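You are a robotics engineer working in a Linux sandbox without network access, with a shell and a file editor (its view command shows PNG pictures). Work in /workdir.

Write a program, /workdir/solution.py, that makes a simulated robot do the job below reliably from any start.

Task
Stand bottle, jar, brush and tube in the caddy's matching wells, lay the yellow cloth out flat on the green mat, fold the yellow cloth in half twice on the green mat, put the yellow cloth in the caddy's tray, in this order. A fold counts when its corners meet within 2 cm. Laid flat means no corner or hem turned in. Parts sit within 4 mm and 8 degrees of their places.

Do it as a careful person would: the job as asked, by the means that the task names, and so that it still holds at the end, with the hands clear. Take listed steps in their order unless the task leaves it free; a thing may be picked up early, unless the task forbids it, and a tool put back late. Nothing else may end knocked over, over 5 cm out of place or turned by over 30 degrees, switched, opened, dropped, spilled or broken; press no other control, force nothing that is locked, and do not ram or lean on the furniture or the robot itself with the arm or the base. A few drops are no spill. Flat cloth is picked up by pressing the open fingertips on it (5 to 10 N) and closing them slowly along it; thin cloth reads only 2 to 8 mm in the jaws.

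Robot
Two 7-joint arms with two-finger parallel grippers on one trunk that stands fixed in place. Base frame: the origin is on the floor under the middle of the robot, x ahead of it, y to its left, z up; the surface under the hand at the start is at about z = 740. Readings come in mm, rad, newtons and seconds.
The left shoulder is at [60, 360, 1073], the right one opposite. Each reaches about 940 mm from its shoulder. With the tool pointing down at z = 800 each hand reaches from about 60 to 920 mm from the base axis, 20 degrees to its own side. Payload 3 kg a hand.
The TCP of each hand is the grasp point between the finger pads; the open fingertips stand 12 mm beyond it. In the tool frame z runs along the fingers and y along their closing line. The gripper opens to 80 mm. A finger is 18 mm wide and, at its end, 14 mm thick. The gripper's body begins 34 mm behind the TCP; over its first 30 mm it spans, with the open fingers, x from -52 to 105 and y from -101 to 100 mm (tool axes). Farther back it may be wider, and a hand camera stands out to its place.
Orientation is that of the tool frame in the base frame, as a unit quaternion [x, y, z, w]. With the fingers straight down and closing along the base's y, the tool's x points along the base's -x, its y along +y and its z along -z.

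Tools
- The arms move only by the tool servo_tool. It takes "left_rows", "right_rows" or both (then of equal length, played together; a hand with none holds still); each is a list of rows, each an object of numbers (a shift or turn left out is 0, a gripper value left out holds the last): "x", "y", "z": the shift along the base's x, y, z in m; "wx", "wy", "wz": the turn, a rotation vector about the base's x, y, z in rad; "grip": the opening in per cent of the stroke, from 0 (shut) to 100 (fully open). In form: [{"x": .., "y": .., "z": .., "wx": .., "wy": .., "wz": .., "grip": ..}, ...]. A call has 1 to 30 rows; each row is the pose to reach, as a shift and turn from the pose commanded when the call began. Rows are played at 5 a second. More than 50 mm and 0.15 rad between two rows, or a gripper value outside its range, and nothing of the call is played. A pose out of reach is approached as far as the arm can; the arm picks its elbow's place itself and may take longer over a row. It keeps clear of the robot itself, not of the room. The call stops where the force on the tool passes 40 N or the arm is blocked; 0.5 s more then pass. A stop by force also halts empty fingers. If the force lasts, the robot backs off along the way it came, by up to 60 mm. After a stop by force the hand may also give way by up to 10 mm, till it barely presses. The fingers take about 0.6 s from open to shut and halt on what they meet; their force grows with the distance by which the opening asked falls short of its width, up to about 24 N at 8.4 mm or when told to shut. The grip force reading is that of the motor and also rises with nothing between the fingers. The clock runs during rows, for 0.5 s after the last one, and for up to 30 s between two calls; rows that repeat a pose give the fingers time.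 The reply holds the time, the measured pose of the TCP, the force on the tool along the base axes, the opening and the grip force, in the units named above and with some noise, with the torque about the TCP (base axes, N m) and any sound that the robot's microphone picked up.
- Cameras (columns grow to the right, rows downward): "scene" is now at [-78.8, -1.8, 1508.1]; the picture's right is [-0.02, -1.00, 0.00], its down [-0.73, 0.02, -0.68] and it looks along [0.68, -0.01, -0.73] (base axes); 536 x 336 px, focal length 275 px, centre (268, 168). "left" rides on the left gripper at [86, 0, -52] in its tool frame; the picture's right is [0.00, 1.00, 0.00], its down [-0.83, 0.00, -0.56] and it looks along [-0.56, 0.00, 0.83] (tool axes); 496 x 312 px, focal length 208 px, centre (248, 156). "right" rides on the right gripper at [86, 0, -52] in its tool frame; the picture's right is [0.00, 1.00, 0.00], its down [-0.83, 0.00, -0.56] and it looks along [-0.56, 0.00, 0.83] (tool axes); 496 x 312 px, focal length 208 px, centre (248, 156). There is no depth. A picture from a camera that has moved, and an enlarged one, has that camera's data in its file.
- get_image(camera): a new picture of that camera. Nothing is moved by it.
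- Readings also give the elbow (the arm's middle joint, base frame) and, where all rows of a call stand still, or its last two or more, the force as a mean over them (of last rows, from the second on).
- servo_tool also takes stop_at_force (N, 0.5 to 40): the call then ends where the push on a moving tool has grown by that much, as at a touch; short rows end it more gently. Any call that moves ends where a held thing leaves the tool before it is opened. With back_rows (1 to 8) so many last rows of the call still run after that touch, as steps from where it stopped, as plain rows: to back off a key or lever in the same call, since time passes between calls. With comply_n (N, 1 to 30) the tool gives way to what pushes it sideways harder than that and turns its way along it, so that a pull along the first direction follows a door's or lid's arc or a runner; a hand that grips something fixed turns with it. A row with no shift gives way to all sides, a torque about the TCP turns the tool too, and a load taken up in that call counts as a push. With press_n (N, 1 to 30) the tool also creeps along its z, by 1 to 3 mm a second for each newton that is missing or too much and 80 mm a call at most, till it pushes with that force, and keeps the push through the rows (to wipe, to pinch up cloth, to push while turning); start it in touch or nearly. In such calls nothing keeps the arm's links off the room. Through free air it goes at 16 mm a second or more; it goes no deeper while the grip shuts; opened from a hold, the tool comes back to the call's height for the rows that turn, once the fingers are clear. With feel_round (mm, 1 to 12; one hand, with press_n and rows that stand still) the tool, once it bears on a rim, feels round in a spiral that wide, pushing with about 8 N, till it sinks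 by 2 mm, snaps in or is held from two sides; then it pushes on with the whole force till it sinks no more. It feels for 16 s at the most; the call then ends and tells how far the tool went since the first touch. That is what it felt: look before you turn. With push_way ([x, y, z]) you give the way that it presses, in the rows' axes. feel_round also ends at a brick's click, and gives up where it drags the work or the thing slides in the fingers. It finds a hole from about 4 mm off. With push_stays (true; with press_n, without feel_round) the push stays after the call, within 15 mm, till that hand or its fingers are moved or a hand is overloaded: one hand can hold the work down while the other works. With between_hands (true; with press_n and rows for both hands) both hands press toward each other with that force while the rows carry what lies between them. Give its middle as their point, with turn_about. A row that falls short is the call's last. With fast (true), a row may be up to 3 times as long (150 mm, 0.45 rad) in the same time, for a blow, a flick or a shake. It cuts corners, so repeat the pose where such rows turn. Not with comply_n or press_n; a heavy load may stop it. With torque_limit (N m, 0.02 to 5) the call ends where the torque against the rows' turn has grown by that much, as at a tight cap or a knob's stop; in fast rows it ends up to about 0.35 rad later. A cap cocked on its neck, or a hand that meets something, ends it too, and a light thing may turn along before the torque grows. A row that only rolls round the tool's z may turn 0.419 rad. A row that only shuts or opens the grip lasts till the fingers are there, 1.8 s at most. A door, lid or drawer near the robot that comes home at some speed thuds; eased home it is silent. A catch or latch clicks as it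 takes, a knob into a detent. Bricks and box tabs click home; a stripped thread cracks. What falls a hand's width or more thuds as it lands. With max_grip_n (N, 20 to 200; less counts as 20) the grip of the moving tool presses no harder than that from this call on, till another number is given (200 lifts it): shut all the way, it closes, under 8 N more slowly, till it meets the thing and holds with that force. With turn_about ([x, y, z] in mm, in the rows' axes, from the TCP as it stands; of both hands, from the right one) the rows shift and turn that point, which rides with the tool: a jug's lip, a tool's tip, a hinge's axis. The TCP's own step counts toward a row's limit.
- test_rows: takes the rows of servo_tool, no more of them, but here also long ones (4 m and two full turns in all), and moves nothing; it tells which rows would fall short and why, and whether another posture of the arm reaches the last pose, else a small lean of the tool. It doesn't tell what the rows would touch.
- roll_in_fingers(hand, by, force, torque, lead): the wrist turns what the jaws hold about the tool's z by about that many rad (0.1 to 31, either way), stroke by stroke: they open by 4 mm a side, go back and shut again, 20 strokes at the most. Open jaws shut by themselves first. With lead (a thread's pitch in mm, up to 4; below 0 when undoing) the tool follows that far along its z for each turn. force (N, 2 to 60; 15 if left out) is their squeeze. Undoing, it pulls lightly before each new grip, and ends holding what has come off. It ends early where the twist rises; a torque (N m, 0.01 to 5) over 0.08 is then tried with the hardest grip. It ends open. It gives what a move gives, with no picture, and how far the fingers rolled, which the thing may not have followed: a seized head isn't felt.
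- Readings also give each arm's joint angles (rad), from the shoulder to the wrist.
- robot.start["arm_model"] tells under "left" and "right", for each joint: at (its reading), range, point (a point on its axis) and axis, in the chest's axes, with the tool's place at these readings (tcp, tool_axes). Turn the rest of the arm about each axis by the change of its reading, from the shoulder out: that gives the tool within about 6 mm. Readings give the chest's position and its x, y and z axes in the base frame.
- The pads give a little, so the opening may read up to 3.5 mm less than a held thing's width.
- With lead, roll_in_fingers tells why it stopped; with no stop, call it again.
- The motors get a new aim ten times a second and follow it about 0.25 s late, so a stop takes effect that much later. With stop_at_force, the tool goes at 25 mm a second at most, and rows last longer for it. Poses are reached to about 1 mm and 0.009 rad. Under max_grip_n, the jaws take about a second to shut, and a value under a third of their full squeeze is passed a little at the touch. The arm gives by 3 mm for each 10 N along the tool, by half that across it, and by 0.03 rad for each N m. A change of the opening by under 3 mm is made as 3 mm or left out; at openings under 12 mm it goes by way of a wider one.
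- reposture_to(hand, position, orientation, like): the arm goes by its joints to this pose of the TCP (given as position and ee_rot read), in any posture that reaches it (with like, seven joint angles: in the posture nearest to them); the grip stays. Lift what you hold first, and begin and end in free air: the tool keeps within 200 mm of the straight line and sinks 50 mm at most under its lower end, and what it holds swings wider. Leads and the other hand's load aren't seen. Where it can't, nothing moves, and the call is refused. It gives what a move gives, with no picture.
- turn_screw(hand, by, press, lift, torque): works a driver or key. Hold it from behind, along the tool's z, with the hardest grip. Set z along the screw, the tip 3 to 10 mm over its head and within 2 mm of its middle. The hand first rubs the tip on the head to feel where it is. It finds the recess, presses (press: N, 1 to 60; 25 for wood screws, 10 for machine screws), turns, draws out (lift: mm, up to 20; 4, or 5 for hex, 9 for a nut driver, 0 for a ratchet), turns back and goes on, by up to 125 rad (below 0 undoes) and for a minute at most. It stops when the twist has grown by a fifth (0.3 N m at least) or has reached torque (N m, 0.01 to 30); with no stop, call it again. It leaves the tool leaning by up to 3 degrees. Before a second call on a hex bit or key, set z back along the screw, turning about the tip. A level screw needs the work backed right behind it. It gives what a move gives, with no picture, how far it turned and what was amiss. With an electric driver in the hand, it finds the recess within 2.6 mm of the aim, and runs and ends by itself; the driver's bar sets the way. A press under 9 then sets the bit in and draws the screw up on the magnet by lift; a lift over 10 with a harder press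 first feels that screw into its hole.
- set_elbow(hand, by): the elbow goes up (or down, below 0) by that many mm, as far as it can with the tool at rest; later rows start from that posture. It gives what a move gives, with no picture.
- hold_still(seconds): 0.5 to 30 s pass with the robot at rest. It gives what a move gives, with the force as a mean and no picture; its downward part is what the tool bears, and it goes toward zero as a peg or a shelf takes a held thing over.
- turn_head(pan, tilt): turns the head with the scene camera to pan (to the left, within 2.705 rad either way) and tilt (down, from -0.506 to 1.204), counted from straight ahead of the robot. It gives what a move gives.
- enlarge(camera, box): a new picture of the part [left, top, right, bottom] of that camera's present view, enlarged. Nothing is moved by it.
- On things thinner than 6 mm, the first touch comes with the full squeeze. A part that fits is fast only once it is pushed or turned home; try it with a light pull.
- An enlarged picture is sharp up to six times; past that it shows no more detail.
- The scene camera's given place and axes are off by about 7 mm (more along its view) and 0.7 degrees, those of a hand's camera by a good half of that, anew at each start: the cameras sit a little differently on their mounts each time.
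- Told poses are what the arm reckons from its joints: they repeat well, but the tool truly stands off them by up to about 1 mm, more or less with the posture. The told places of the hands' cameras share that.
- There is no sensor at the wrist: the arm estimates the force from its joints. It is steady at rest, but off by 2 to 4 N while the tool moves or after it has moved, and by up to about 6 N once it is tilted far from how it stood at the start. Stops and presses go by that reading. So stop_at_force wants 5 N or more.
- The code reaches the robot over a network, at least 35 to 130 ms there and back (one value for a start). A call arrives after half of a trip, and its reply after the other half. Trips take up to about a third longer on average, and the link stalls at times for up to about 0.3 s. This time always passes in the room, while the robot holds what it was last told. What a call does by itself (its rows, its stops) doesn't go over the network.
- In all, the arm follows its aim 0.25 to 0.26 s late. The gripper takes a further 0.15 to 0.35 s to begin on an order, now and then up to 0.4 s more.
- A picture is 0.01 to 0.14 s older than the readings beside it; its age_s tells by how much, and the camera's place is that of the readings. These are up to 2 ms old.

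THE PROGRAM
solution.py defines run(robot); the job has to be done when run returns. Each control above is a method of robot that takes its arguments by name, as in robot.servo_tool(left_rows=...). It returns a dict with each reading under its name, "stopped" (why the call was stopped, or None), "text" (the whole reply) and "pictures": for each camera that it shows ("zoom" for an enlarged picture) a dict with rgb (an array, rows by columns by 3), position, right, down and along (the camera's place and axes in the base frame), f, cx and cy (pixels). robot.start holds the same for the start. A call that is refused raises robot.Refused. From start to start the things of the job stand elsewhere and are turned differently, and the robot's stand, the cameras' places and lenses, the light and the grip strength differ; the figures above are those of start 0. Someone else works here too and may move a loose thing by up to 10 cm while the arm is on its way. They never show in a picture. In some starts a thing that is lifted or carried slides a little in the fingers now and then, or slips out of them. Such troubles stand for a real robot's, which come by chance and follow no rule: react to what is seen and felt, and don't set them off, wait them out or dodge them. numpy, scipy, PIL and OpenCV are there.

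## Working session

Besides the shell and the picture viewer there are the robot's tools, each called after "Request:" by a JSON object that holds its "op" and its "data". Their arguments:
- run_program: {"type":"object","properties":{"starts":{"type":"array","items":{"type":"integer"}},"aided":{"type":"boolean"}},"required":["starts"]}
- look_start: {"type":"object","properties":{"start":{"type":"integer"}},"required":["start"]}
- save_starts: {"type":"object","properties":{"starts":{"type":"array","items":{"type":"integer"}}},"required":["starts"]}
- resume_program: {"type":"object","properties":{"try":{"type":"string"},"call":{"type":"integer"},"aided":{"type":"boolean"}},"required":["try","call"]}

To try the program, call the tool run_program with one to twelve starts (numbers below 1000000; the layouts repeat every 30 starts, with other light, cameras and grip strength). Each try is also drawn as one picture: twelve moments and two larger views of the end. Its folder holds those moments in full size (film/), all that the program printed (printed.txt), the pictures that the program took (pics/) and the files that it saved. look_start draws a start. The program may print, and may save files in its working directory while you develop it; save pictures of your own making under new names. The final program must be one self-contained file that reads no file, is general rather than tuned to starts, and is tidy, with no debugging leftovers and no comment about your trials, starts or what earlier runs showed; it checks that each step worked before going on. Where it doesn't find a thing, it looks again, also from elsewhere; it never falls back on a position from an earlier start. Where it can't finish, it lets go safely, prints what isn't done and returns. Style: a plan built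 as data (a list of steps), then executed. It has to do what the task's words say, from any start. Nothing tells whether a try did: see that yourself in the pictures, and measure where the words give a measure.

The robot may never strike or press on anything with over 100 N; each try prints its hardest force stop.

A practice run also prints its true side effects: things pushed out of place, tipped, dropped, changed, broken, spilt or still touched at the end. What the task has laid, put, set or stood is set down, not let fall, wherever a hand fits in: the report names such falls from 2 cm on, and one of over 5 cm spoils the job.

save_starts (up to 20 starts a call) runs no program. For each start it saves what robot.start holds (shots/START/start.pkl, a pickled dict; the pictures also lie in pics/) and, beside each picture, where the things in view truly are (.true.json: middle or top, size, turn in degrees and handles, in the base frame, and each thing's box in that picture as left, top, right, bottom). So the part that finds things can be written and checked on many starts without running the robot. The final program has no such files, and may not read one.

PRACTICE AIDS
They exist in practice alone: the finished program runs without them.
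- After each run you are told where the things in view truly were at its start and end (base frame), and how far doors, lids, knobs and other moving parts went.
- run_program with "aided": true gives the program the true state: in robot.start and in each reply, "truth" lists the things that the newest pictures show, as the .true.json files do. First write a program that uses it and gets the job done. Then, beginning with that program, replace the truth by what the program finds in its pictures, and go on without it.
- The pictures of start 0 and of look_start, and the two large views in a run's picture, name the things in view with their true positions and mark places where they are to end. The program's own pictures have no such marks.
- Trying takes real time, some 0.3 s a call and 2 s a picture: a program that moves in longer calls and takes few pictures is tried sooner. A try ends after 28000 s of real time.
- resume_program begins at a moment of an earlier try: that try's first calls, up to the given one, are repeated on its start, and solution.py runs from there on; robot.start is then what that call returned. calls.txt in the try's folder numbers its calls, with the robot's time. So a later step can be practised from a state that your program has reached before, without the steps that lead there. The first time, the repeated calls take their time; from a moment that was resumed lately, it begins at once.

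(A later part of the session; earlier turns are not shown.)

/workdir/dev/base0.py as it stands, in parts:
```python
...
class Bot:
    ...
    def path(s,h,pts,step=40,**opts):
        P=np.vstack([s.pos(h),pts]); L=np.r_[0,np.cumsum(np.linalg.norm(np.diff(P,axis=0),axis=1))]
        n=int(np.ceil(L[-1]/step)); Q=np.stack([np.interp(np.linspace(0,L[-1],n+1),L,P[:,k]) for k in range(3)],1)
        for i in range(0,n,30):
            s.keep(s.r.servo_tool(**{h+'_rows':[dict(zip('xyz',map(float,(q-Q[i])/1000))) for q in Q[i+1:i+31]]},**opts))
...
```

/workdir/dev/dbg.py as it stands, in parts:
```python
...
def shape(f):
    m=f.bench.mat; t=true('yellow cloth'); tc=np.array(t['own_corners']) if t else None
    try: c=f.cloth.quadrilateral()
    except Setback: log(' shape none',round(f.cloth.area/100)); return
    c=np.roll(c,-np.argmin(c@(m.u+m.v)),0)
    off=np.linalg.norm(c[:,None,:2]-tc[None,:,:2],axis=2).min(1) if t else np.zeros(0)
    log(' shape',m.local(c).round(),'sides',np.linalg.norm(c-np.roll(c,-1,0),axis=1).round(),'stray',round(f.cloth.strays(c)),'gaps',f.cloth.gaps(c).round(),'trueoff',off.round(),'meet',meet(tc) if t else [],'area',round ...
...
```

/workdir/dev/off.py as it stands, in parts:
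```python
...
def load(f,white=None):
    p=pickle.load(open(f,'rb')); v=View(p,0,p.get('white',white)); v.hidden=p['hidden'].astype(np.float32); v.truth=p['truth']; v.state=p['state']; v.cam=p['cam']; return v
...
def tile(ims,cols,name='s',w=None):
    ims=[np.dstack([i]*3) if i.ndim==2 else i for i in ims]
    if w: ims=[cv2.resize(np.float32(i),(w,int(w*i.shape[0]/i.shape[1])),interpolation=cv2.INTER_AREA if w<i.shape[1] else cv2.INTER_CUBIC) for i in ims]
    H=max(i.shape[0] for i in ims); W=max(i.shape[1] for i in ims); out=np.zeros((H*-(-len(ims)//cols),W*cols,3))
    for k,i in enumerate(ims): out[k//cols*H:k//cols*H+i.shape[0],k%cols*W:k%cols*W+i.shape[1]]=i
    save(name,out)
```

```bash
cd /workdir; cat src/60_fold.py; cat dev/dbg.py dev/ids.py; cat dev/x_drop.py
```

```text
# ---------------------------------------------------------------- spreading, folding and putting away the cloth

# Ways of the hands across the mat, as (v, height).
FLICK = [(-70, 300), (5, 300), (80, 300), (60, 290), (20, 170), (-30, 125), (-70, 90), (-105, 55)]
UP_OVER_THE_EDGE = [(-225, 100), (-150, 55), (-45, 22)]
MOST_FLICKS = 5
BACK_INSET, BACK_OPENING = 40.0, 48.0


class Folding(Holding):
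    """All edges are laid towards the mat's near side, with the left hand at the caddy's end."""

    def __init__(self, bench):
        super().__init__(bench)
        self.cloth = None
        self.flicks = 0

    def lane(self, u):
        return Frame(self.bench.mat.at(u, 0), self.bench.mat.angle)

    def survey(self):
        mat = self.bench.mat
        self.bench.park(LEFT) if self.arms.span() > 320 else self.bench.park(*HANDS)
        self.bench.travel({RIGHT: pose(mat.at(-130, -150, 330), mat.angle + np.pi / 2)})
        self.arms.unwind(RIGHT)
        cloth = Silhouette(self.cameras.look(RIGHT), mat.origin, 600)
        margins = cloth.outline + 30 * (cloth.outline - cloth.middle) / np.linalg.norm(cloth.outline - cloth.middle, axis=1)[:, None]
        self.cloth = Silhouette(self.cameras.look(RIGHT, margins), cloth.middle, 300)
        true_cloth(mat, "survey"); shape(self)  #D
        return self.cloth

    def edge(self, outward):
        """The tips at both ends of the edge that faces that way, each for its hand."""
        return {hand: self.cloth.tip(outward + SIDEWAYS[hand] * across(outward)) for hand in HANDS}

    def is_whole(self, tips):
        """Whether the tips are the clean corners of a straight edge of full length."""
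        edge = edge_between(tips)
        try:
            corners = np.array([self.cloth.corner(-edge.v, SIDEWAYS[hand] * edge.u) for hand in HANDS])
        except Setback:
            return False
        line = np.linspace(*corners, 15)[2:-2]
        is_straight = self.cloth.covers(line + 24 * edge.v).all() and not self.cloth.covers(line - 26 * edge.v).any()
        log(" whole", apart(*corners), self.cloth.gaps(corners), is_straight)  #D
        return is_straight and -48 < apart(*corners) - SIDE < 25 and self.cloth.gaps(corners).max() < 11

    def take_hem(self):
        """Pinches up the hem at some way from a corner, if it can where the cloth lies single."""
        choices = self.cloth.hem_pinches() + self.cloth.inner_pinches()
        pinches = list(islice(filter(None, (self.fitted(RIGHT, pinch) for pinch in choices)), 5))
        for number, pinch in enumerate(pinches):
            for deeper in (0, 18):
                pinch = replace(pinch, point=pinch.point - deeper * pinch.outward)
                self.bench.travel({RIGHT: reaching(RIGHT, pinch.pose(80))}, {RIGHT: pinch.opening})
                if not self.pinch({RIGHT: pinch}):
                    if self.arms.width(RIGHT) < SINGLE_PLEAT or number >= min(3, len(pinches) - 1):
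                        return
                    self.release(RIGHT)
                    break
        raise Setback("the cloth could not be pinched up")

    def trail_lowest_corner(self):
        """Lets the cloth hang from the right hand and draws its lowest corner out on the mat."""
        start, top = self.arms.position(RIGHT), self.bench.mat.at(-270, 70, 420)
        self.held[RIGHT].lean = 0.0
        self.carry({RIGHT: [level(start, TABLE + 300), level(start, TABLE + 420)]})
        self.held[RIGHT].yaw = np.pi / 2
        self.carry({RIGHT: [top]})
        self.arms.rest(1.0)
        self.cameras.look("scene"); true_cloth(self.bench.mat, "hang")  #D
        self.carry({RIGHT: [top - way * LEFTWARD - drop * UP for way, drop in ((0, 60), (50, 110), (170, 205), (335, 290))]})
        return top - 100 * LEFTWARD

    def trail_next_corner(self):
        """Draws the cloth away from the robot between both hands, so that a corner next to the left one trails."""
        lane = Frame(self.bench.mat.at(-276, -136) + 170 * LEFTWARD, heading(-LEFTWARD))
        self.held[LEFT].yaw, self.held[LEFT].lean = -np.pi / 2, 0.0
        self.carry({hand: [self.arms.position(hand) + rise * UP, lane.at(u, 40, 300)]
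                    for hand, rise, u in ((LEFT, 150, 0), (RIGHT, 60, 250))})
        span = self.stretch(420) - 10
        self.cameras.look("scene"); true_cloth(self.bench.mat, "curtain")  #D
        self.carry({hand: [lane.at(u, v, height) for v, height in ((0, 260), (30, 200), (160, 140))]
                    for hand, u in ((LEFT, 0), (RIGHT, span))})
        self.held[LEFT].lean = 0.45
        self.carry({LEFT: [lane.at(0, 262, 48)], RIGHT: [lane.at(span, 262, 25)]})
        self.release(RIGHT)
        return lane.at(170, 90)

    def find_an_edge(self):
        """Ends with two neighbouring corners of the crumpled cloth in the hands."""
        self.take_hem()
        self.take_tip(LEFT, self.trail_lowest_corner(), LEFTWARD)
        self.take_tip(RIGHT, self.trail_next_corner(), -AHEAD)

    def hang(self, frame):
        """Lets the cloth hang taut between the hands, and gives their distance."""
        self.swing_round(frame)
        return self.stretch(280) - 6

    def trail_side(self):
        """Draws the held edge towards the caddy, so that the side at the right hand trails along the near side."""
        mat = self.bench.mat

        def station(u, turn, span):
            return Frame(mat.at(u, -138) - span / 2 * towards(mat.angle - turn), mat.angle - turn)

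        span = self.hang(station(80, 0.7, 230))
        self.arms.rest(1.0)
        self.cameras.look("scene"); true_cloth(self.bench.mat, "preside")  #D
        self.lead([(station(u, turn, span), height)
                   for u, turn, height in ((55, 0.75, 240), (-60, 1.1, 130), (-165, 1.5, 45), (-208, 1.62, 20))], span, 25)
        self.unpinch()
        self.flicks = 0

    def throw_flat(self, tips):
        """Takes an edge, swings the opposite one out and lets the cloth settle."""
        lane = self.lane(-125)
        self.flicks += 1
        self.take_edge(tips)
        span = self.hang(Frame(lane.at(0, -50), lane.angle))
        self.flick(abreast(lane, span, FLICK))
        self.carry(abreast(lane, span, [(-122, 20)]), step=20)
        self.unpinch()

    def lay_out(self):
        """Does what brings the cloth nearer to lying flat, from how it lies."""
        near, side = self.edge(-self.bench.mat.v), self.edge(-self.bench.mat.u)
        is_open = self.cloth.area > 0.4 * SIDE ** 2 and self.flicks < MOST_FLICKS
        if is_open and 0 < self.flicks < 3 and self.is_whole(side):
            log("ACT side")  #D
            return self.throw_flat(side)
        if is_open and self.flicks < 2 and self.is_whole(near):
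            log("ACT near")  #D
            return self.throw_flat(near)
        self.flicks += 1
        if is_open and self.cloth.area > 0.8 * SIDE ** 2:
            log("ACT turn")  #D
            self.take_edge(near)
        else:
            log("ACT spread")  #D
            self.find_an_edge()
        return self.trail_side()

    def corners(self, cloth):
        """The corners, from the near one at the caddy's end on, counterclockwise."""
        corners = cloth.quadrilateral()
        return np.roll(corners, -np.argmin(corners @ (self.bench.mat.u + self.bench.mat.v)), 0)

    def crease(self, grasp, quarter_turns):
        """The frame of a line that halves the cloth, and the pinches on its ends."""
        corners = np.roll(self.corners(self.cloth), quarter_turns, 0)
        ends = {LEFT: (corners[0] + corners[3]) / 2, RIGHT: (corners[1] + corners[2]) / 2}
        return edge_between(ends), {hand: grasp.pinch(hand, edge_between(ends), ends[hand]) for hand in HANDS}

    def fold(self, grasp, quarter_turns):
        """Lifts the crease, so that the halves hang back to back, and draws them up over the table's edge together."""
        lane = self.lane(-155)
        crease, pinches = self.crease(grasp, quarter_turns)

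        def aim(hand, pinch, attempt):
            cloth = self.look(hand, pinch.point, 200)
            corners = [cloth.corner(sign * crease.v, SIDEWAYS[hand] * crease.u) for sign in (-1, 1)]
            return replace(grasp.pinch(hand, crease, np.mean(corners, 0)), opening=grasp.opening + 4 * attempt)

        self.flicks = MOST_FLICKS
        self.take(pinches, 160, aim)
        span = self.arms.span()
        self.carry({hand: [level(self.arms.position(hand), TABLE + 175)] for hand in HANDS}, step=20)
        self.cameras.look("scene"); true_cloth(self.bench.mat, "lifted")  #D
        self.lead(arc(self.held_edge(), Frame(lane.at(0, UP_OVER_THE_EDGE[0][0]), lane.angle), 175), span, 25, grasp)
        self.cameras.look("scene"); true_cloth(self.bench.mat, "preedge")  #D
        self.carry(abreast(lane, span, UP_OVER_THE_EDGE), step=20)
        self.cameras.look("scene"); true_cloth(self.bench.mat, "drawn")  #D
        self.wipe_off(lane.v)

    def take_back(self):
        """Pinches up the packet just behind its last crease."""
        def behind_crease(cloth, attempt=0):
            _, _, right, left = self.corners(cloth)
            crease = Frame((left + right) / 2, heading(right - left))
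            return Pinch(crease.at(0, -BACK_INSET - 2 * attempt), crease.v, BACK_OPENING + 4 * attempt, crease.angle)

        def aim(hand, pinch, attempt):
            self.arms.shift([hand], -45 * towards(pinch.yaw))
            return behind_crease(self.look(hand, pinch.point, 200), attempt)

        self.take({RIGHT: behind_crease(self.cloth)}, 170, aim)

    def put_away(self):
        """Takes the packet by its back, turns it on the mat and draws it over the rim into the tray."""
        self.bench.survey_caddy()
        self.bench.park(LEFT)
        self.take_back()
        tray, held, start = self.bench.caddy, self.held[RIGHT], self.arms.position(RIGHT)
        turn = arc(Frame(start - 45 * held.outward, held.yaw), Frame(tray.at(240, -8), tray.angle + np.pi / 2), 28)
        self.arms.move({RIGHT: [reaching(RIGHT, pose(frame.at(0, 45, height), frame.angle)) for frame, height in turn]},
                       step=15, gently=True)
        self.cameras.look("scene"); true_cloth(self.bench.mat, "turned")  #D
        held.yaw, held.lean, held.outward = turn[-1][0].angle, 0.0, -tray.u
        self.carry({RIGHT: [tray.at(u, -8, height) for u, height in ((185, 34), (150, 62), (30, 62), (-28, 34))]}, step=15)
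        self.cameras.look("scene"); true_cloth(self.bench.mat, "drawn")  #D
        self.unpinch()

    def expect(self, length, width, slack):
        """Looks whether the cloth lies on the mat as a rectangle of that size, and gives its corners."""
        corners = self.survey().quadrilateral()
        sides = np.sort(np.linalg.norm(corners - np.roll(corners, 1, 0), axis=1))
        if np.abs(sides - [width, width, length, length]).max() > slack:
            raise Setback(f"the sides of the cloth measure {', '.join(f'{side:.0f}' for side in sides)} mm")
        if self.cloth.strays(corners) > slack - 2:
            raise Setback("a hem of the cloth is out of line")
        if (np.abs(self.bench.mat.local(corners)) > self.bench.mat_half + 5).any():
            raise Setback("the cloth does not lie wholly on the mat")
        return corners

    def check_flat(self):
        corners = self.expect(SIDE, SIDE, 20)
        tips = np.array([self.cloth.tip(corner - self.cloth.middle) for corner in corners])
        gaps = self.cloth.gaps(corners)
        log(" sharp", self.cloth.sharpness(tips) * 100)  #D
        if ((gaps > 16) | ((gaps > 9) & (self.cloth.sharpness(tips) < 0.66))).any():
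            raise Setback("a corner of the cloth is turned in")
        self.fitted_together(self.crease(LONG_CREASE, 0)[1])

    def check_half(self):
        self.expect(SIDE, SIDE / 2, 24)
        self.fitted_together(self.crease(SHORT_CREASE, 1)[1])

    def check_quarter(self):
        self.expect(SIDE / 2, SIDE / 2, 28)

    def check_put_away(self):
        tray = self.bench.caddy
        self.bench.park(*HANDS)
        self.bench.travel({LEFT: pose(tray.at(0, -70, 240), tray.angle + np.pi / 2)})
        self.cloth = Silhouette(self.cameras.look(LEFT), tray.origin, 300, height=FLOOR + 4)
        true_cloth(tray, "intray"); shape(self)  #D
        if np.abs(tray.local(self.cloth.outline)).max() > TRAY_HALF:
            raise Setback("the cloth does not lie within the tray")


import pickle, os, sys
LOG=open('log.txt','w'); SHOTS=[]; DBG={'truth':None,'n':0}
def log(*a): print(*[np.round(x,1).tolist() if isinstance(x,np.ndarray) else round(float(x),2) if isinstance(x,(float,np.floating)) else x for x in a],file=LOG,flush=True)
CALLS=open('trace.txt','w')
def trace(arms,rows,options):
    R=arms.readings
    print(R['time'],len(next(iter(rows.values()))),options or '',*[f"{h[0]} {R[h+'_position']} F{R[h+'_wrist_force']} w{R[h+'_gripper_width']} g{R[h+'_grip_force']}" for h in rows],R['stopped'] or '',file=CALLS,flush=True)
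    if R['stopped']: log('STOP',R['time'],R['stopped'][:90])
    elif 'short' in R['text']: log('TEXT',R['time'],[l for l in R['text'].splitlines() if 'short' in l][0][:250])
def keep(arms,camera,view):
    DBG['n']+=1; os.makedirs('views',exist_ok=True)
    pickle.dump(dict(rgb=view.rgb.astype(np.uint8),hidden=view.hidden>0,position=view.position,right=view.axes[0],down=view.axes[1],along=view.axes[2],f=view.focal,cx=view.centre[0],cy=view.centre[1],white=view.white,cam=camera,truth=DBG['truth'],
        state={k:v for k,v in arms.readings.items() if k not in('pictures','text','arm_model')}),open('views/%03d.pkl'%DBG['n'],'wb'))
class Spy:
    def __init__(s,r): s._r=r; s.start=r.start; s.Refused=r.Refused; DBG['truth']=r.start.get('truth')
    def __getattr__(s,k):
        f=getattr(s._r,k)
        def g(**a):
            rep=f(**a)
            if k in('get_image','enlarge'): DBG['truth']=rep.get('truth')
            return rep
        return g
def true(name):
    t=_true(name)
    return t if t is None or 'cloth' in name or 'tray' in name else {k:t[k] for k in('centre','tilt','yaw')}
def _true(name):
    for t in DBG['truth'] or []:
        if name in t['name']: return t
def true_cloth(mat,tag=''):
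    t=true('yellow cloth')
    if t: c=np.array(t['own_corners']); log('  TRUE',tag,'#%d'%DBG['n'],np.c_[mat.local(c),c[:,2]-740].round().astype(int).tolist(),t['lies_open'],t['top_z']-740); return c
def save(name,im): cv2.imwrite(name+'.png',np.clip(im,0,255).astype(np.uint8)[...,::-1] if im.ndim==3 else np.clip(im,0,255).astype(np.uint8))
import traceback
def meet(tc):
    d=np.linalg.norm(tc[:,None]-tc[None],axis=2); return np.sort([d[i,j] for i in range(4) for j in range(i)]).round()
def shape(f):
    m=f.bench.mat; t=true('yellow cloth'); tc=np.array(t['own_corners']) if t else None
    try: c=f.cloth.quadrilateral()
    except Setback: log(' shape none',round(f.cloth.area/100)); return
    c=np.roll(c,-np.argmin(c@(m.u+m.v)),0)
    off=np.linalg.norm(c[:,None,:2]-tc[None,:,:2],axis=2).min(1) if t else np.zeros(0)
    log(' shape',m.local(c).round(),'sides',np.linalg.norm(c-np.roll(c,-1,0),axis=1).round(),'stray',round(f.cloth.strays(c)),'gaps',f.cloth.gaps(c).round(),'trueoff',off.round(),'meet',meet(tc) if t else [],'area',round(f.cloth.area/100))
def setback(name,e):
    log('SETBACK',DBG['bench'].arms.readings['time'],name[:22],':',str(e)[:70],[fr.name for fr in traceback.extract_tb(sys.exc_info()[2])][1:4])
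def done(name,arms): log('DONE',arms.readings['time'],name)
def prepare(robot):
    DBG['sid']=start_id(robot); globals().update(VARIANT(DBG['sid'])); log('VARIANT',DBG['sid'],VARIANT(DBG['sid'])); return Spy(robot)
def trimmed(plan,bench,folding):
    DBG['bench']=bench
    return [s for s in plan if (ITEMS_TOO or 'stand' not in s.name) and (CLOTH_TOO or 'cloth' not in s.name)]
def swing_test(f,samples):
    if not SWING or DBG.get('swung'): return
    DBG['swung']=1; f.arms.follow({h:p[:3] for h,p in samples.items()},fast=True); log('SWING t0',f.arms.readings['time'])
    for k in range(10):
        r=f.arms.robot.get_image(camera='scene'); t=true('yellow cloth')
        if t: c=np.array(t['own_corners']); c=c[np.argsort(c[:,2])[:2]]; log('SWING',r.get('time'),f.bench.mat.local(c)[:,1].round(),(c[:,2]-740).round())
    f.arms.move({h:p[0] for h,p in samples.items()},step=15,gently=True); f.arms.rest(3.0)
SWING=False; ITEMS_TOO=True; CLOTH_TOO=True
def VARIANT(s): return {}
START_IDS={0: [585.0, 352.9, 978.2], 1: [481.4, 411.8, 1045.0], 2: [598.9, 338.4, 1065.6], 3: [446.6, 369.8, 985.5], 4: [490.5, 294.4, 1006.5], 5: [586.3, 349.4, 1040.2], 6: [480.7, 376.1, 1026.0], 7: [480.0, 356.9, 1032.9], 8: [535.5, 429.5, 1051.9], 9: [604.3, 323.3, 1044.1], 10: [500.8, 327.9, 984.5], 11: [557.1, 351.9, 982.6], 12: [441.1, 320.3, 1015.2], 13: [517.9, 369.7, 993.3], 14: [476.4, 287.7, 993.5], 15: [552.0, 344.5, 977.7], 16: [514.3, 330.8, 980.6], 17: [405.3, 385.8, 988.7], 18: [403.0, 373.0, 1002.2], 19: [424.9, 347.3, 1074.9], 20: [570.3, 311.1, 1069.3], 21: [526.7, 315.1, 982.2], 22: [454.4, 286.9, 1023.4], 23: [580.3, 281.9, 1049.3], 24: [464.9, 459.1, 1073.5], 25: [564.3, 280.7, 1031.9], 26: [560.1, 354.2, 1043.9], 27: [552.9, 361.3, 1013.4], 28: [482.7, 271.2, 976.4], 29: [552.5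, 318.1, 1010.6]}
def start_id(robot):
    return min(START_IDS,key=lambda k:np.linalg.norm(np.array(START_IDS[k])-robot.start['left_position']))
def run(robot):
    sid=DBG['sid']=start_id(robot); robot=Spy(robot); rng=np.random.default_rng(sid)
    bench=Bench(robot); DBG['bench']=bench; A=bench.arms; st=Stowing(bench)
    bench.look_round(); c=bench.caddy
    def views(tag):
        for turn in (0.0,-1.6,-2.8,1.5):
            yaw=c.angle+turn
            with suppress(Setback):
                bench.travel({LEFT:pose(c.at(0,70,230)-50*towards(yaw),yaw)}); bench.cameras.look(LEFT); log('VIEW',tag,DBG['n'])
    def feet(): return {i:np.array(true(i.name)['centre'])-i.height/2*UP for i in ITEMS if true(i.name)}
    views('start'); F=feet(); order=[ITEMS[i] for i in rng.permutation(4)]
    for k,item in enumerate(order):
        others={o:f for o,f in F.items() if o is not item}; foot=level(F[item],TABLE+FLOOR)
        try:
            att=st._attitude(item,foot,others); well=st.well_of(item)
            bench.travel({LEFT:np.r_[level(well,TABLE+122),att]}); bench.cameras.look(LEFT); log('VIEW well',DBG['n'],item.name)
            bench.travel({LEFT:np.r_[level(foot,TABLE+122),att]}); bench.cameras.look(LEFT); log('VIEW hover',DBG['n'],item.name)
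            st._pick(item,foot,att); d=rng.uniform(6,37+item.radius); p=well+d*unit(level(foot-well,0)); log('drop',item.name,d)
            A.move({LEFT:[st._grip(item,level(foot,TABLE+RIM+7),att),st._grip(item,level(p,TABLE+RIM+7),att)]},step=25)
        except Setback as e: log('SETBACK',str(e)[:60])
        A.jaws({LEFT:[80]*4}); 
        with suppress(Setback): A.move({LEFT:np.r_[level(A.position(LEFT),TABLE+140),A.pose(LEFT)[3:]]})
        if k%2: views('dropped')
        else: bench.cameras.look('scene')
        F.update(feet()); log('TRUTH',item.name,_true(item.name))
```

```bash
cd /workdir; cat dev/vo.py dev/off.py dev/sum.py dev/ed.py; cat runs/026_start7/log.txt; ls runs/026_start7
```

```text
# dev/vo.py RUN cols width half[:u:v] start:n,n ...  top-down redraws with true corners
import sys,re; sys.path.insert(0,'/workdir/dev')
from off import *
run,cols,w=sys.argv[1],int(sys.argv[2]),int(sys.argv[3]); o=[*map(float,sys.argv[4].split(':'))]; ims=[]
for a in sys.argv[5:]:
    s,ns=a.split(':'); d=glob.glob(f'/workdir/runs/{run}_start{s}')[0]
    mo=np.array(re.findall(r'^mat \[([-\d.]+), ([-\d.]+)',open(d+'/log.txt').read(),re.M)[-1],float)
    for n in ns.split(','):
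        v=load(d+'/views/%03d.pkl'%int(n)); t=true(v,'yellow cloth')
        F=Frame(Frame(mo,-np.pi/4).at(*o[1:3]) if len(o)>1 else np.array(t['centre']),-np.pi/4); k=2*o[0]/w
        im=np.ascontiguousarray(np.clip(v.sample(v.rgb,Grid(F,o[0],k).points(2))[::-1]*1.2,0,255).astype(np.uint8))
        if t:
            for p in F.local(np.array(t['own_corners'])): cv2.circle(im,(int((p[0]+o[0])/k),int((o[0]-p[1])/k)),3,(255,0,0),1)
        cv2.putText(im,f"{s} #{n}",(4,16),0,.55,(255,0,255),2); ims.append(im)
tile(ims,cols,w=w)
# offline helpers: from off import *
import glob,pickle,os,sys
_src=''.join(open(f).read() for f in sorted(glob.glob('/workdir/src/*.py')))
exec(_src)
np.set_printoptions(precision=1,suppress=True,linewidth=170)
def log(*a): pass
def load(f,white=None):
    p=pickle.load(open(f,'rb')); v=View(p,0,p.get('white',white)); v.hidden=p['hidden'].astype(np.float32); v.truth=p['truth']; v.state=p['state']; v.cam=p['cam']; return v
def true(v,name):
    for t in v.truth or []:
        if name in t['name']: return t
def save(name,im): cv2.imwrite('/workdir/tmp/'+name+'.png',np.clip(im,0,255).astype(np.uint8)[...,::-1] if im.ndim==3 else np.clip(im,0,255).astype(np.uint8))
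def tile(ims,cols,name='s',w=None):
    ims=[np.dstack([i]*3) if i.ndim==2 else i for i in ims]
    if w: ims=[cv2.resize(np.float32(i),(w,int(w*i.shape[0]/i.shape[1])),interpolation=cv2.INTER_AREA if w<i.shape[1] else cv2.INTER_CUBIC) for i in ims]
    H=max(i.shape[0] for i in ims); W=max(i.shape[1] for i in ims); out=np.zeros((H*-(-len(ims)//cols),W*cols,3))
    for k,i in enumerate(ims): out[k//cols*H:k//cols*H+i.shape[0],k%cols*W:k%cols*W+i.shape[1]]=i
    save(name,out)
# dev/sum.py RUN [starts]: one line per attempt
import sys,re,glob,ast
run=sys.argv[1]
dirs=[f'/workdir/runs/{run}_start{s}' for s in sys.argv[2:]] or sorted(glob.glob(f'/workdir/runs/{run}_*'),key=lambda d:int(re.findall(r'start(\d+)',d)[0]))
N=lambda t:re.sub(r'\.0\b','',t).replace(', ',',')
SHORT={'lay the cloth out flat':'flat','fold the cloth in half again':'FOLD2','fold the cloth in half':'FOLD1','put the cloth':'TRAY'}
for d in dirs:
    print('==',d.split('_',1)[1]); o=[]
    for l in open(d+'/log.txt'):
        w=l.split()
        if l.startswith(' pinch'): o.append(w[1][0].upper()+('%.1f'%float(w[-3]) if w[-1]=='OK' else 'x')+('!' if w[-1]=='OK' and float(w[-2])<12 else ''))
        elif l.startswith(' stretch'): o.append('s%.0f'%float(w[2]))
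        elif l.startswith('ACT'): o.append(w[1].upper())
        elif l.startswith('STOP') and '40 N' in l: o.append('**40N@'+w[1])
        elif 'TRUE survey' in l or 'TRUE intray' in l: o.append('o'+w[-2]+w[2])
        elif l.startswith(' shape ['):
            g=dict(re.findall(r'(sides|stray|gaps|trueoff|meet|area) (\[.*?\]|\d+)',N(l))); a=int(g['area']); m=ast.literal_eval(g['meet']) or [0]*6
            if a>700: o.append(f"st{g['stray']} g{g['gaps']} t{g['trueoff']} a{a}")
            elif m[1]<70 and m[2]>200: o.append(N(f"m{m[:2]} {g['sides']} st{g['stray']} g{g['gaps']}"))
            elif m[5]<90 and a>150: o.append(N(f"m{m} {g['sides']} st{g['stray']} g{g['gaps']}"))
        elif l.startswith('SETBACK'):
            why=l.split(' : ')[1].strip().replace("'",'')
            if re.search(r'\[check_',why) and not o: continue
            print('  ',*o,'|',round(float(w[1])),'' if re.search(r'\[check_',why) else N(why)[:100]); o=[]
        elif l.startswith('DONE') and 'find' not in l: print('  ',*o,'| DONE',round(float(w[1])),next((v for k,v in SHORT.items() if k in l),' '.join(w[4:5]))); o=[]
    if o: print('  ',*o)
def sub(f,a,b,n=1):
    s=open(f).read(); assert s.count(a)>=1,(f,a); open(f,'w').write(s.replace(a,b) if n==0 else s.replace(a,b,n))
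def between(f,a,b,new):
    s=open(f).read(); i=s.index(a); j=s.index(b,i) if b else len(s); open(f,'w').write(s[:i]+new+s[j:])
B,S,I,H,K,F,R=['/workdir/src/'+n for n in('10_base.py','20_see.py','30_items.py','40_shape.py','50_hold.py','60_fold.py','90_run.py')]
error right [-1.9, -1.7, 4.1] [40.7, 42.9]
mat [822.9, -121.1, 740.0] -45.22 [309.0, 183.0]
error left [2.0, -1.4, -1.7] [40.9, 41.3]
caddy -13.66 19.44 5.5 0.79
VIEW start 6
VIEW start 7
VIEW start 8
VIEW start 9
attitude bottle 10.0 [0.0, -0.0, -0.8]
VIEW well 10 bottle
VIEW hover 11 bottle
 grip 35.0 42.9
drop bottle 44.01
TRUTH bottle {'name': 'alcohol bottle', 'centre': [454.0, 222.0, 762.0], 'size': [36.0, 36.0, 88.0], 'yaw': -45.0, 'tilt': 90, 'foot_top_z': [744.0, 780.0]}
attitude brush 10.0 [0.0, -0.0, -0.8]
VIEW well 13 brush
VIEW hover 14 brush
 grip 25.9 43.3
drop brush 16.09
VIEW dropped 15
VIEW dropped 16
VIEW dropped 17
VIEW dropped 18
TRUTH brush {'name': 'dusting brush', 'centre': [533.0, 187.0, 758.0], 'size': [28.0, 28.0, 78.0], 'yaw': 79.0, 'tilt': 90, 'foot_top_z': [739.0, 777.0]}
attitude jar 9.45 [-0.0, -0.0, -1.6]
VIEW well 19 jar
VIEW hover 20 jar
 grip 43.5 43.1
drop jar 21.91
TRUTH jar {'name': 'flux jar', 'centre': [542.0, 206.0, 766.0], 'size': [44.0, 44.0, 43.0], 'yaw': -40.0, 'tilt': 90, 'foot_top_z': [735.0, 797.0]}
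attitude tube 10.0 [0.0, -0.0, -0.8]
VIEW well 22 tube
VIEW hover 23 tube
 grip 0.0 33.4
SETBACK the jaws did not close on the tube
VIEW dropped 24
VIEW dropped 25
VIEW dropped 26
VIEW dropped 27
TRUTH tube {'name': 'swab tube', 'centre': [609.0, 170.0, 755.0], 'size': [22.0, 22.0, 69.0], 'yaw': 138.0, 'tilt': 90, 'foot_top_z': [740.0, 769.0]}
calls.txt
film
film.png
log.txt
pics
printed.txt
solution.py
trace.txt
views
```

```bash
cd /workdir; cat > dev/vv.py <<'E'
# dev/vv.py RUN cols width start:n,n ...  raw views (with true item centres)
import sys; sys.path.insert(0,'/workdir/dev')
from off import *
run,cols,w=sys.argv[1],int(sys.argv[2]),int(sys.argv[3]); ims=[]
for a in sys.argv[4:]:
    s,ns=a.split(':')
    for n in ns.split(','):
        v=load(glob.glob(f'/workdir/runs/{run}_start{s}')[0]+'/views/%03d.pkl'%int(n)); k=w/v.rgb.shape[1]
        im=np.ascontiguousarray(np.clip(cv2.resize(v.rgb,None,fx=k,fy=k,interpolation=cv2.INTER_CUBIC)*1.1,0,255).astype(np.uint8))
        cv2.putText(im,f"{s} #{n}",(4,16),0,.55,(255,0,255),2); ims.append(im)
tile(ims,cols)
E
python dev/vv.py 026 2 744 7:6,10,11,15,23,26; tail -22 runs/026_start7/trace.txt; cat runs/026_start7/printed.txt
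```

```text
56.1 13  l [565.7, 231.8, 970.2] F[-1.5, 0.2, -1.7] w79.9 g0.0 
58.7 10  l [573.7, 177.1, 969.9] F[0.0, 1.0, -0.8] w79.9 g0.1 
65.3 30  l [493.8, 165.0, 970.3] F[-0.1, 1.5, -0.6] w79.9 g0.1 
66.3 2  l [490.9, 164.9, 970.3] F[2.1, 0.6, -0.3] w79.9 g0.1 
70.6 18  l [568.2, 264.1, 861.7] F[-1.4, 0.7, 0.2] w79.9 g0.1 
72.4 6  l [480.5, 77.6, 862.5] F[0.3, 0.3, -0.4] w79.9 g0.1 
73.9 4  l [481.6, 78.6, 783.4] F[-1.2, 0.8, -0.7] w63.8 g0.0 
75.8 2  l [481.7, 78.8, 783.3] F[-0.5, 0.5, -0.5] w43.5 g43.1 
78.2 9  l [558.3, 244.2, 810.6] F[-1.1, -3.1, 1.7] w43.3 g42.0 
80.4 4  l [558.1, 244.4, 810.7] F[-0.6, -1.5, -0.8] w79.9 g0.0 
81.3 2  l [558.8, 244.2, 878.9] F[-0.2, -1.0, -2.1] w79.9 g0.1 
83.4 7  l [645.3, 185.9, 861.7] F[-0.9, 0.5, -2.1] w79.9 g0.1 
84.4 2  l [609.0, 170.5, 862.8] F[0.7, 0.5, -2.0] w79.9 g0.1 
85.7 3  l [609.1, 170.0, 801.0] F[-0.7, -0.7, 0.0] w42.0 g0.0 
87.0 2  l [609.1, 169.9, 800.0] F[-2.0, 0.6, -0.5] w0.0 g33.4 
89.0 4  l [609.1, 169.9, 800.1] F[-1.9, 0.4, -0.6] w79.9 g0.0 
90.0 2  l [609.3, 170.4, 880.1] F[0.2, 0.3, -3.1] w79.9 g0.0 
91.5 5  l [492.7, 233.2, 970.1] F[1.2, 0.0, -1.6] w79.9 g0.1 
94.8 13  l [566.1, 231.6, 970.2] F[-1.0, 0.2, -1.6] w79.9 g0.1 
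97.4 10  l [573.5, 176.5, 969.9] F[-0.3, 1.1, -2.5] w79.9 g0.0 
104.0 30  l [493.7, 165.1, 969.9] F[0.8, 0.4, -2.6] w79.9 g0.1 
105.0 2  l [491.2, 165.3, 969.8] F[0.4, 0.0, -1.6] w79.9 g0.0 
```

View /workdir/tmp/s.png

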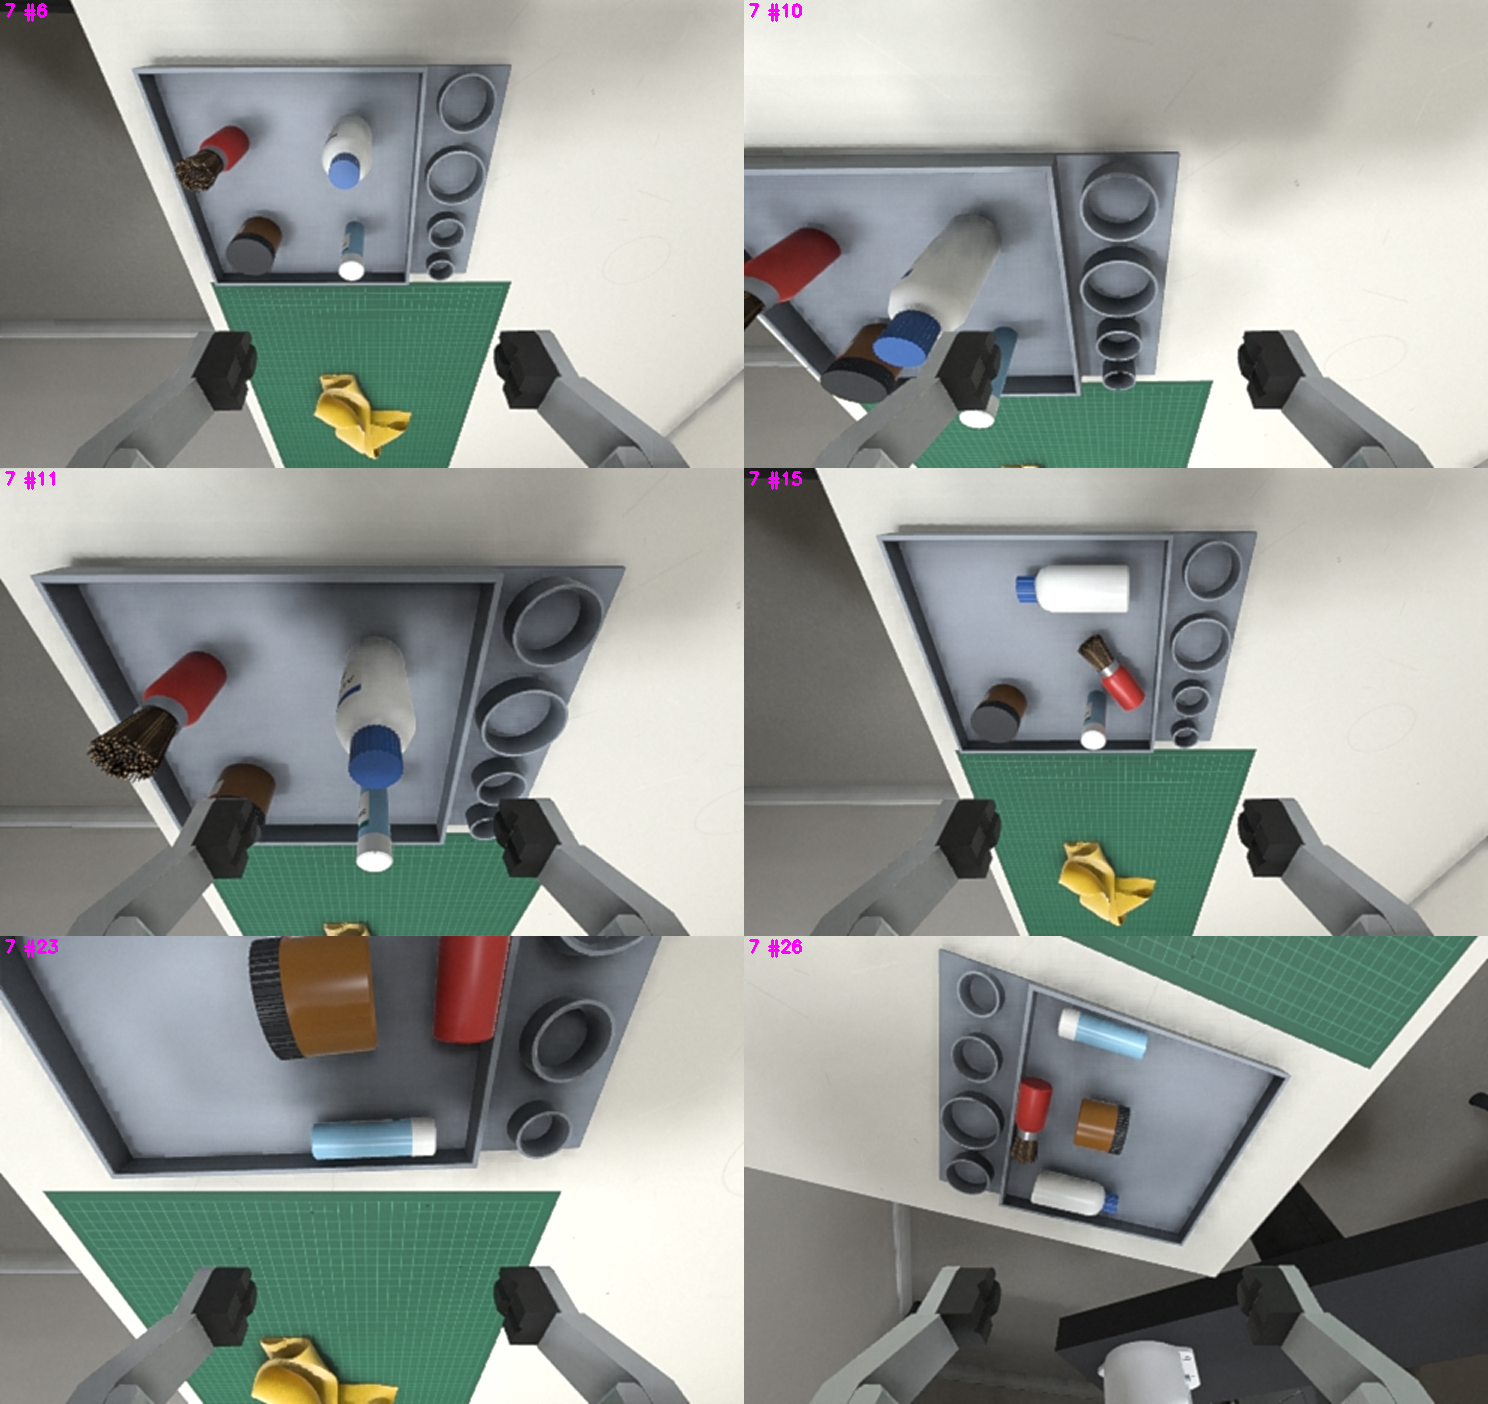

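```bash
cd /workdir; cat > tmp/cm.py <<'E'
import sys; sys.path.insert(0,'/workdir/dev')
from off import *
import re
for d in sorted(glob.glob(f'/workdir/runs/{sys.argv[1]}_*'),key=lambda d:int(re.findall(r'start(\d+)',d)[0])):
    print('==',d); last={}
    for f in sorted(glob.glob(d+'/views/*.pkl')):
        p=pickle.load(open(f,'rb')); o=[]
        for t in p['truth'] or []:
            if 'centre' not in t: continue
            c=np.array(t['centre']); k=t['name']; s=(c,t.get('tilt',0),t.get('yaw'))
            if k in last and (np.linalg.norm(c-last[k][0])>3): o.append(f"{k.split()[-1]} {(c-last[k][0]).astype(int).tolist()} t{s[1]}"+(f" yaw {last[k][2]}->{s[2]}" if 'cadd' in k else ''))
            last[k]=s
        if o: print('  ',f[-7:-4],p['state']['time'],'; '.join(o))
print(list(last))
E
python tmp/cm.py 026
```

```text
== /workdir/runs/026_start0
   012 40.3 brush [206, 77, 0] t0
   015 52.5 bottle [47, 87, 0] t0
   021 80.5 jar [22, 118, 1] t90; tube [15, 8, -23] t90
== /workdir/runs/026_start1
   012 38.5 bottle [40, 71, 16] t0
   015 52.5 jar [51, 100, 1] t90; tube [25, -34, -24] t90
   021 80.2 jar [52, -14, 0] t90; brush [245, 81, -15] t109; tube [-1, -4, 0] t90
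   022 82.3 brush [5, 1, -3] t110
== /workdir/runs/026_start3
   012 38.6 tube [61, 22, 18] t0
   015 53.6 brush [224, 123, -22] t103
   021 79.9 jar [94, 192, 8] t55
   024 91.1 bottle [38, 70, 17] t7
== /workdir/runs/026_start6
   012 37.0 bottle [87, 139, -26] t106
   013 38.6 bottle [129, -21, -4] t90
   015 48.8 tube [51, 46, -12] t79
   021 75.7 jar [34, 61, 0] t0
   024 90.5 brush [228, 136, -27] t94; tube [28, -1, 4] t86
== /workdir/runs/026_start7
   012 39.0 bottle [-23, -1, -26] t90
   015 52.8 brush [126, 42, -25] t90; tube [-1, -4, 0] t0
   021 81.3 bottle [25, 45, 0] t90; jar [61, 128, 1] t90; brush [37, 79, 0] t90; tube [62, 22, -23] t90; caddy [26, 49, 0] t0 yaw -45.0->-43.0
== /workdir/runs/026_start8
   012 39.0 tube [9, -31, -23] t90
   015 53.1 jar [33, 128, 1] t88
   021 79.9 bottle [15, 21, 0] t0; jar [24, 34, 0] t88; brush [164, 62, 0] t0; tube [19, 55, 0] t90; caddy [17, 21, 0] t0 yaw -45.0->-44.0
   024 92.1 bottle [17, 38, 0] t0
== /workdir/runs/026_start11
   012 38.5 tube [107, 67, -18] t106
   015 53.0 jar [57, 120, 0] t0
   021 78.6 bottle [47, 88, 0] t0
   024 91.1 bottle [44, 26, 0] t0; jar [63, 22, 0] t0; brush [160, 60, 0] t0; tube [37, 27, 0] t107; caddy [44, 27, 0] t0 yaw -45.0->-45.0
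== /workdir/runs/026_start13
   012 41.1 tube [107, 69, -19] t105
   015 57.2 brush [192, 73, 16] t0
   021 85.8 jar [91, 190, 8] t34
   024 99.0 bottle [-28, -5, -26] t90
== /workdir/runs/026_start14
   012 38.5 bottle [-16, 7, -26] t90
   015 50.5 tube [99, 66, -18] t108
   021 77.2 brush [145, 51, 0] t0
   024 91.5 bottle [36, 31, 0] t90; jar [59, 145, 0] t0; brush [22, 33, -25] t90; tube [36, 35, 0] t107; caddy [36, 33, 0] t0 yaw -45.0->-44.0
== /workdir/runs/026_start17
   012 38.0 bottle [34, 63, 17] t6
   015 51.7 brush [146, 116, -15] t73
   021 77.6 bottle [52, 90, -46] t94; jar [93, 193, 8] t38; brush [16, 48, -6] t77; tube [28, -26, -24] t90; caddy [2, 4, 0] t0 yaw -45.0->-45.0
== /workdir/runs/026_start20
   012 37.9 bottle [48, 87, 0] t0
   015 51.3 jar [74, 159, 18] t6; tube [14, 27, -14] t72
   024 88.6 jar [18, 32, -10] t58; brush [263, 87, -20] t106; tube [13, -12, 0] t72
== /workdir/runs/026_start24
   012 41.7 brush [244, 130, -27] t94
   015 56.1 jar [77, 165, 18] t9; brush [6, -3, 0] t94; tube [-4, 9, -23] t90
   024 93.1 bottle [36, 71, 17] t7
['alcohol bottle', 'flux jar', 'dusting brush', 'swab tube', 'yellow cloth', 'cleaning caddy']
```

```bash
cd /workdir; ls runs | sed 's/_start.*//' | uniq -c | tr '\n' ' '
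```

```text
      1 003       1 004       1 005       4 006       6 007       6 008       3 009       5 010       4 011       1 012       1 013       1 014       8 015       4 016       6 017       8 018       8 019      10 020      10 021      12 022      12 023       1 024       1 025      12 026 
```

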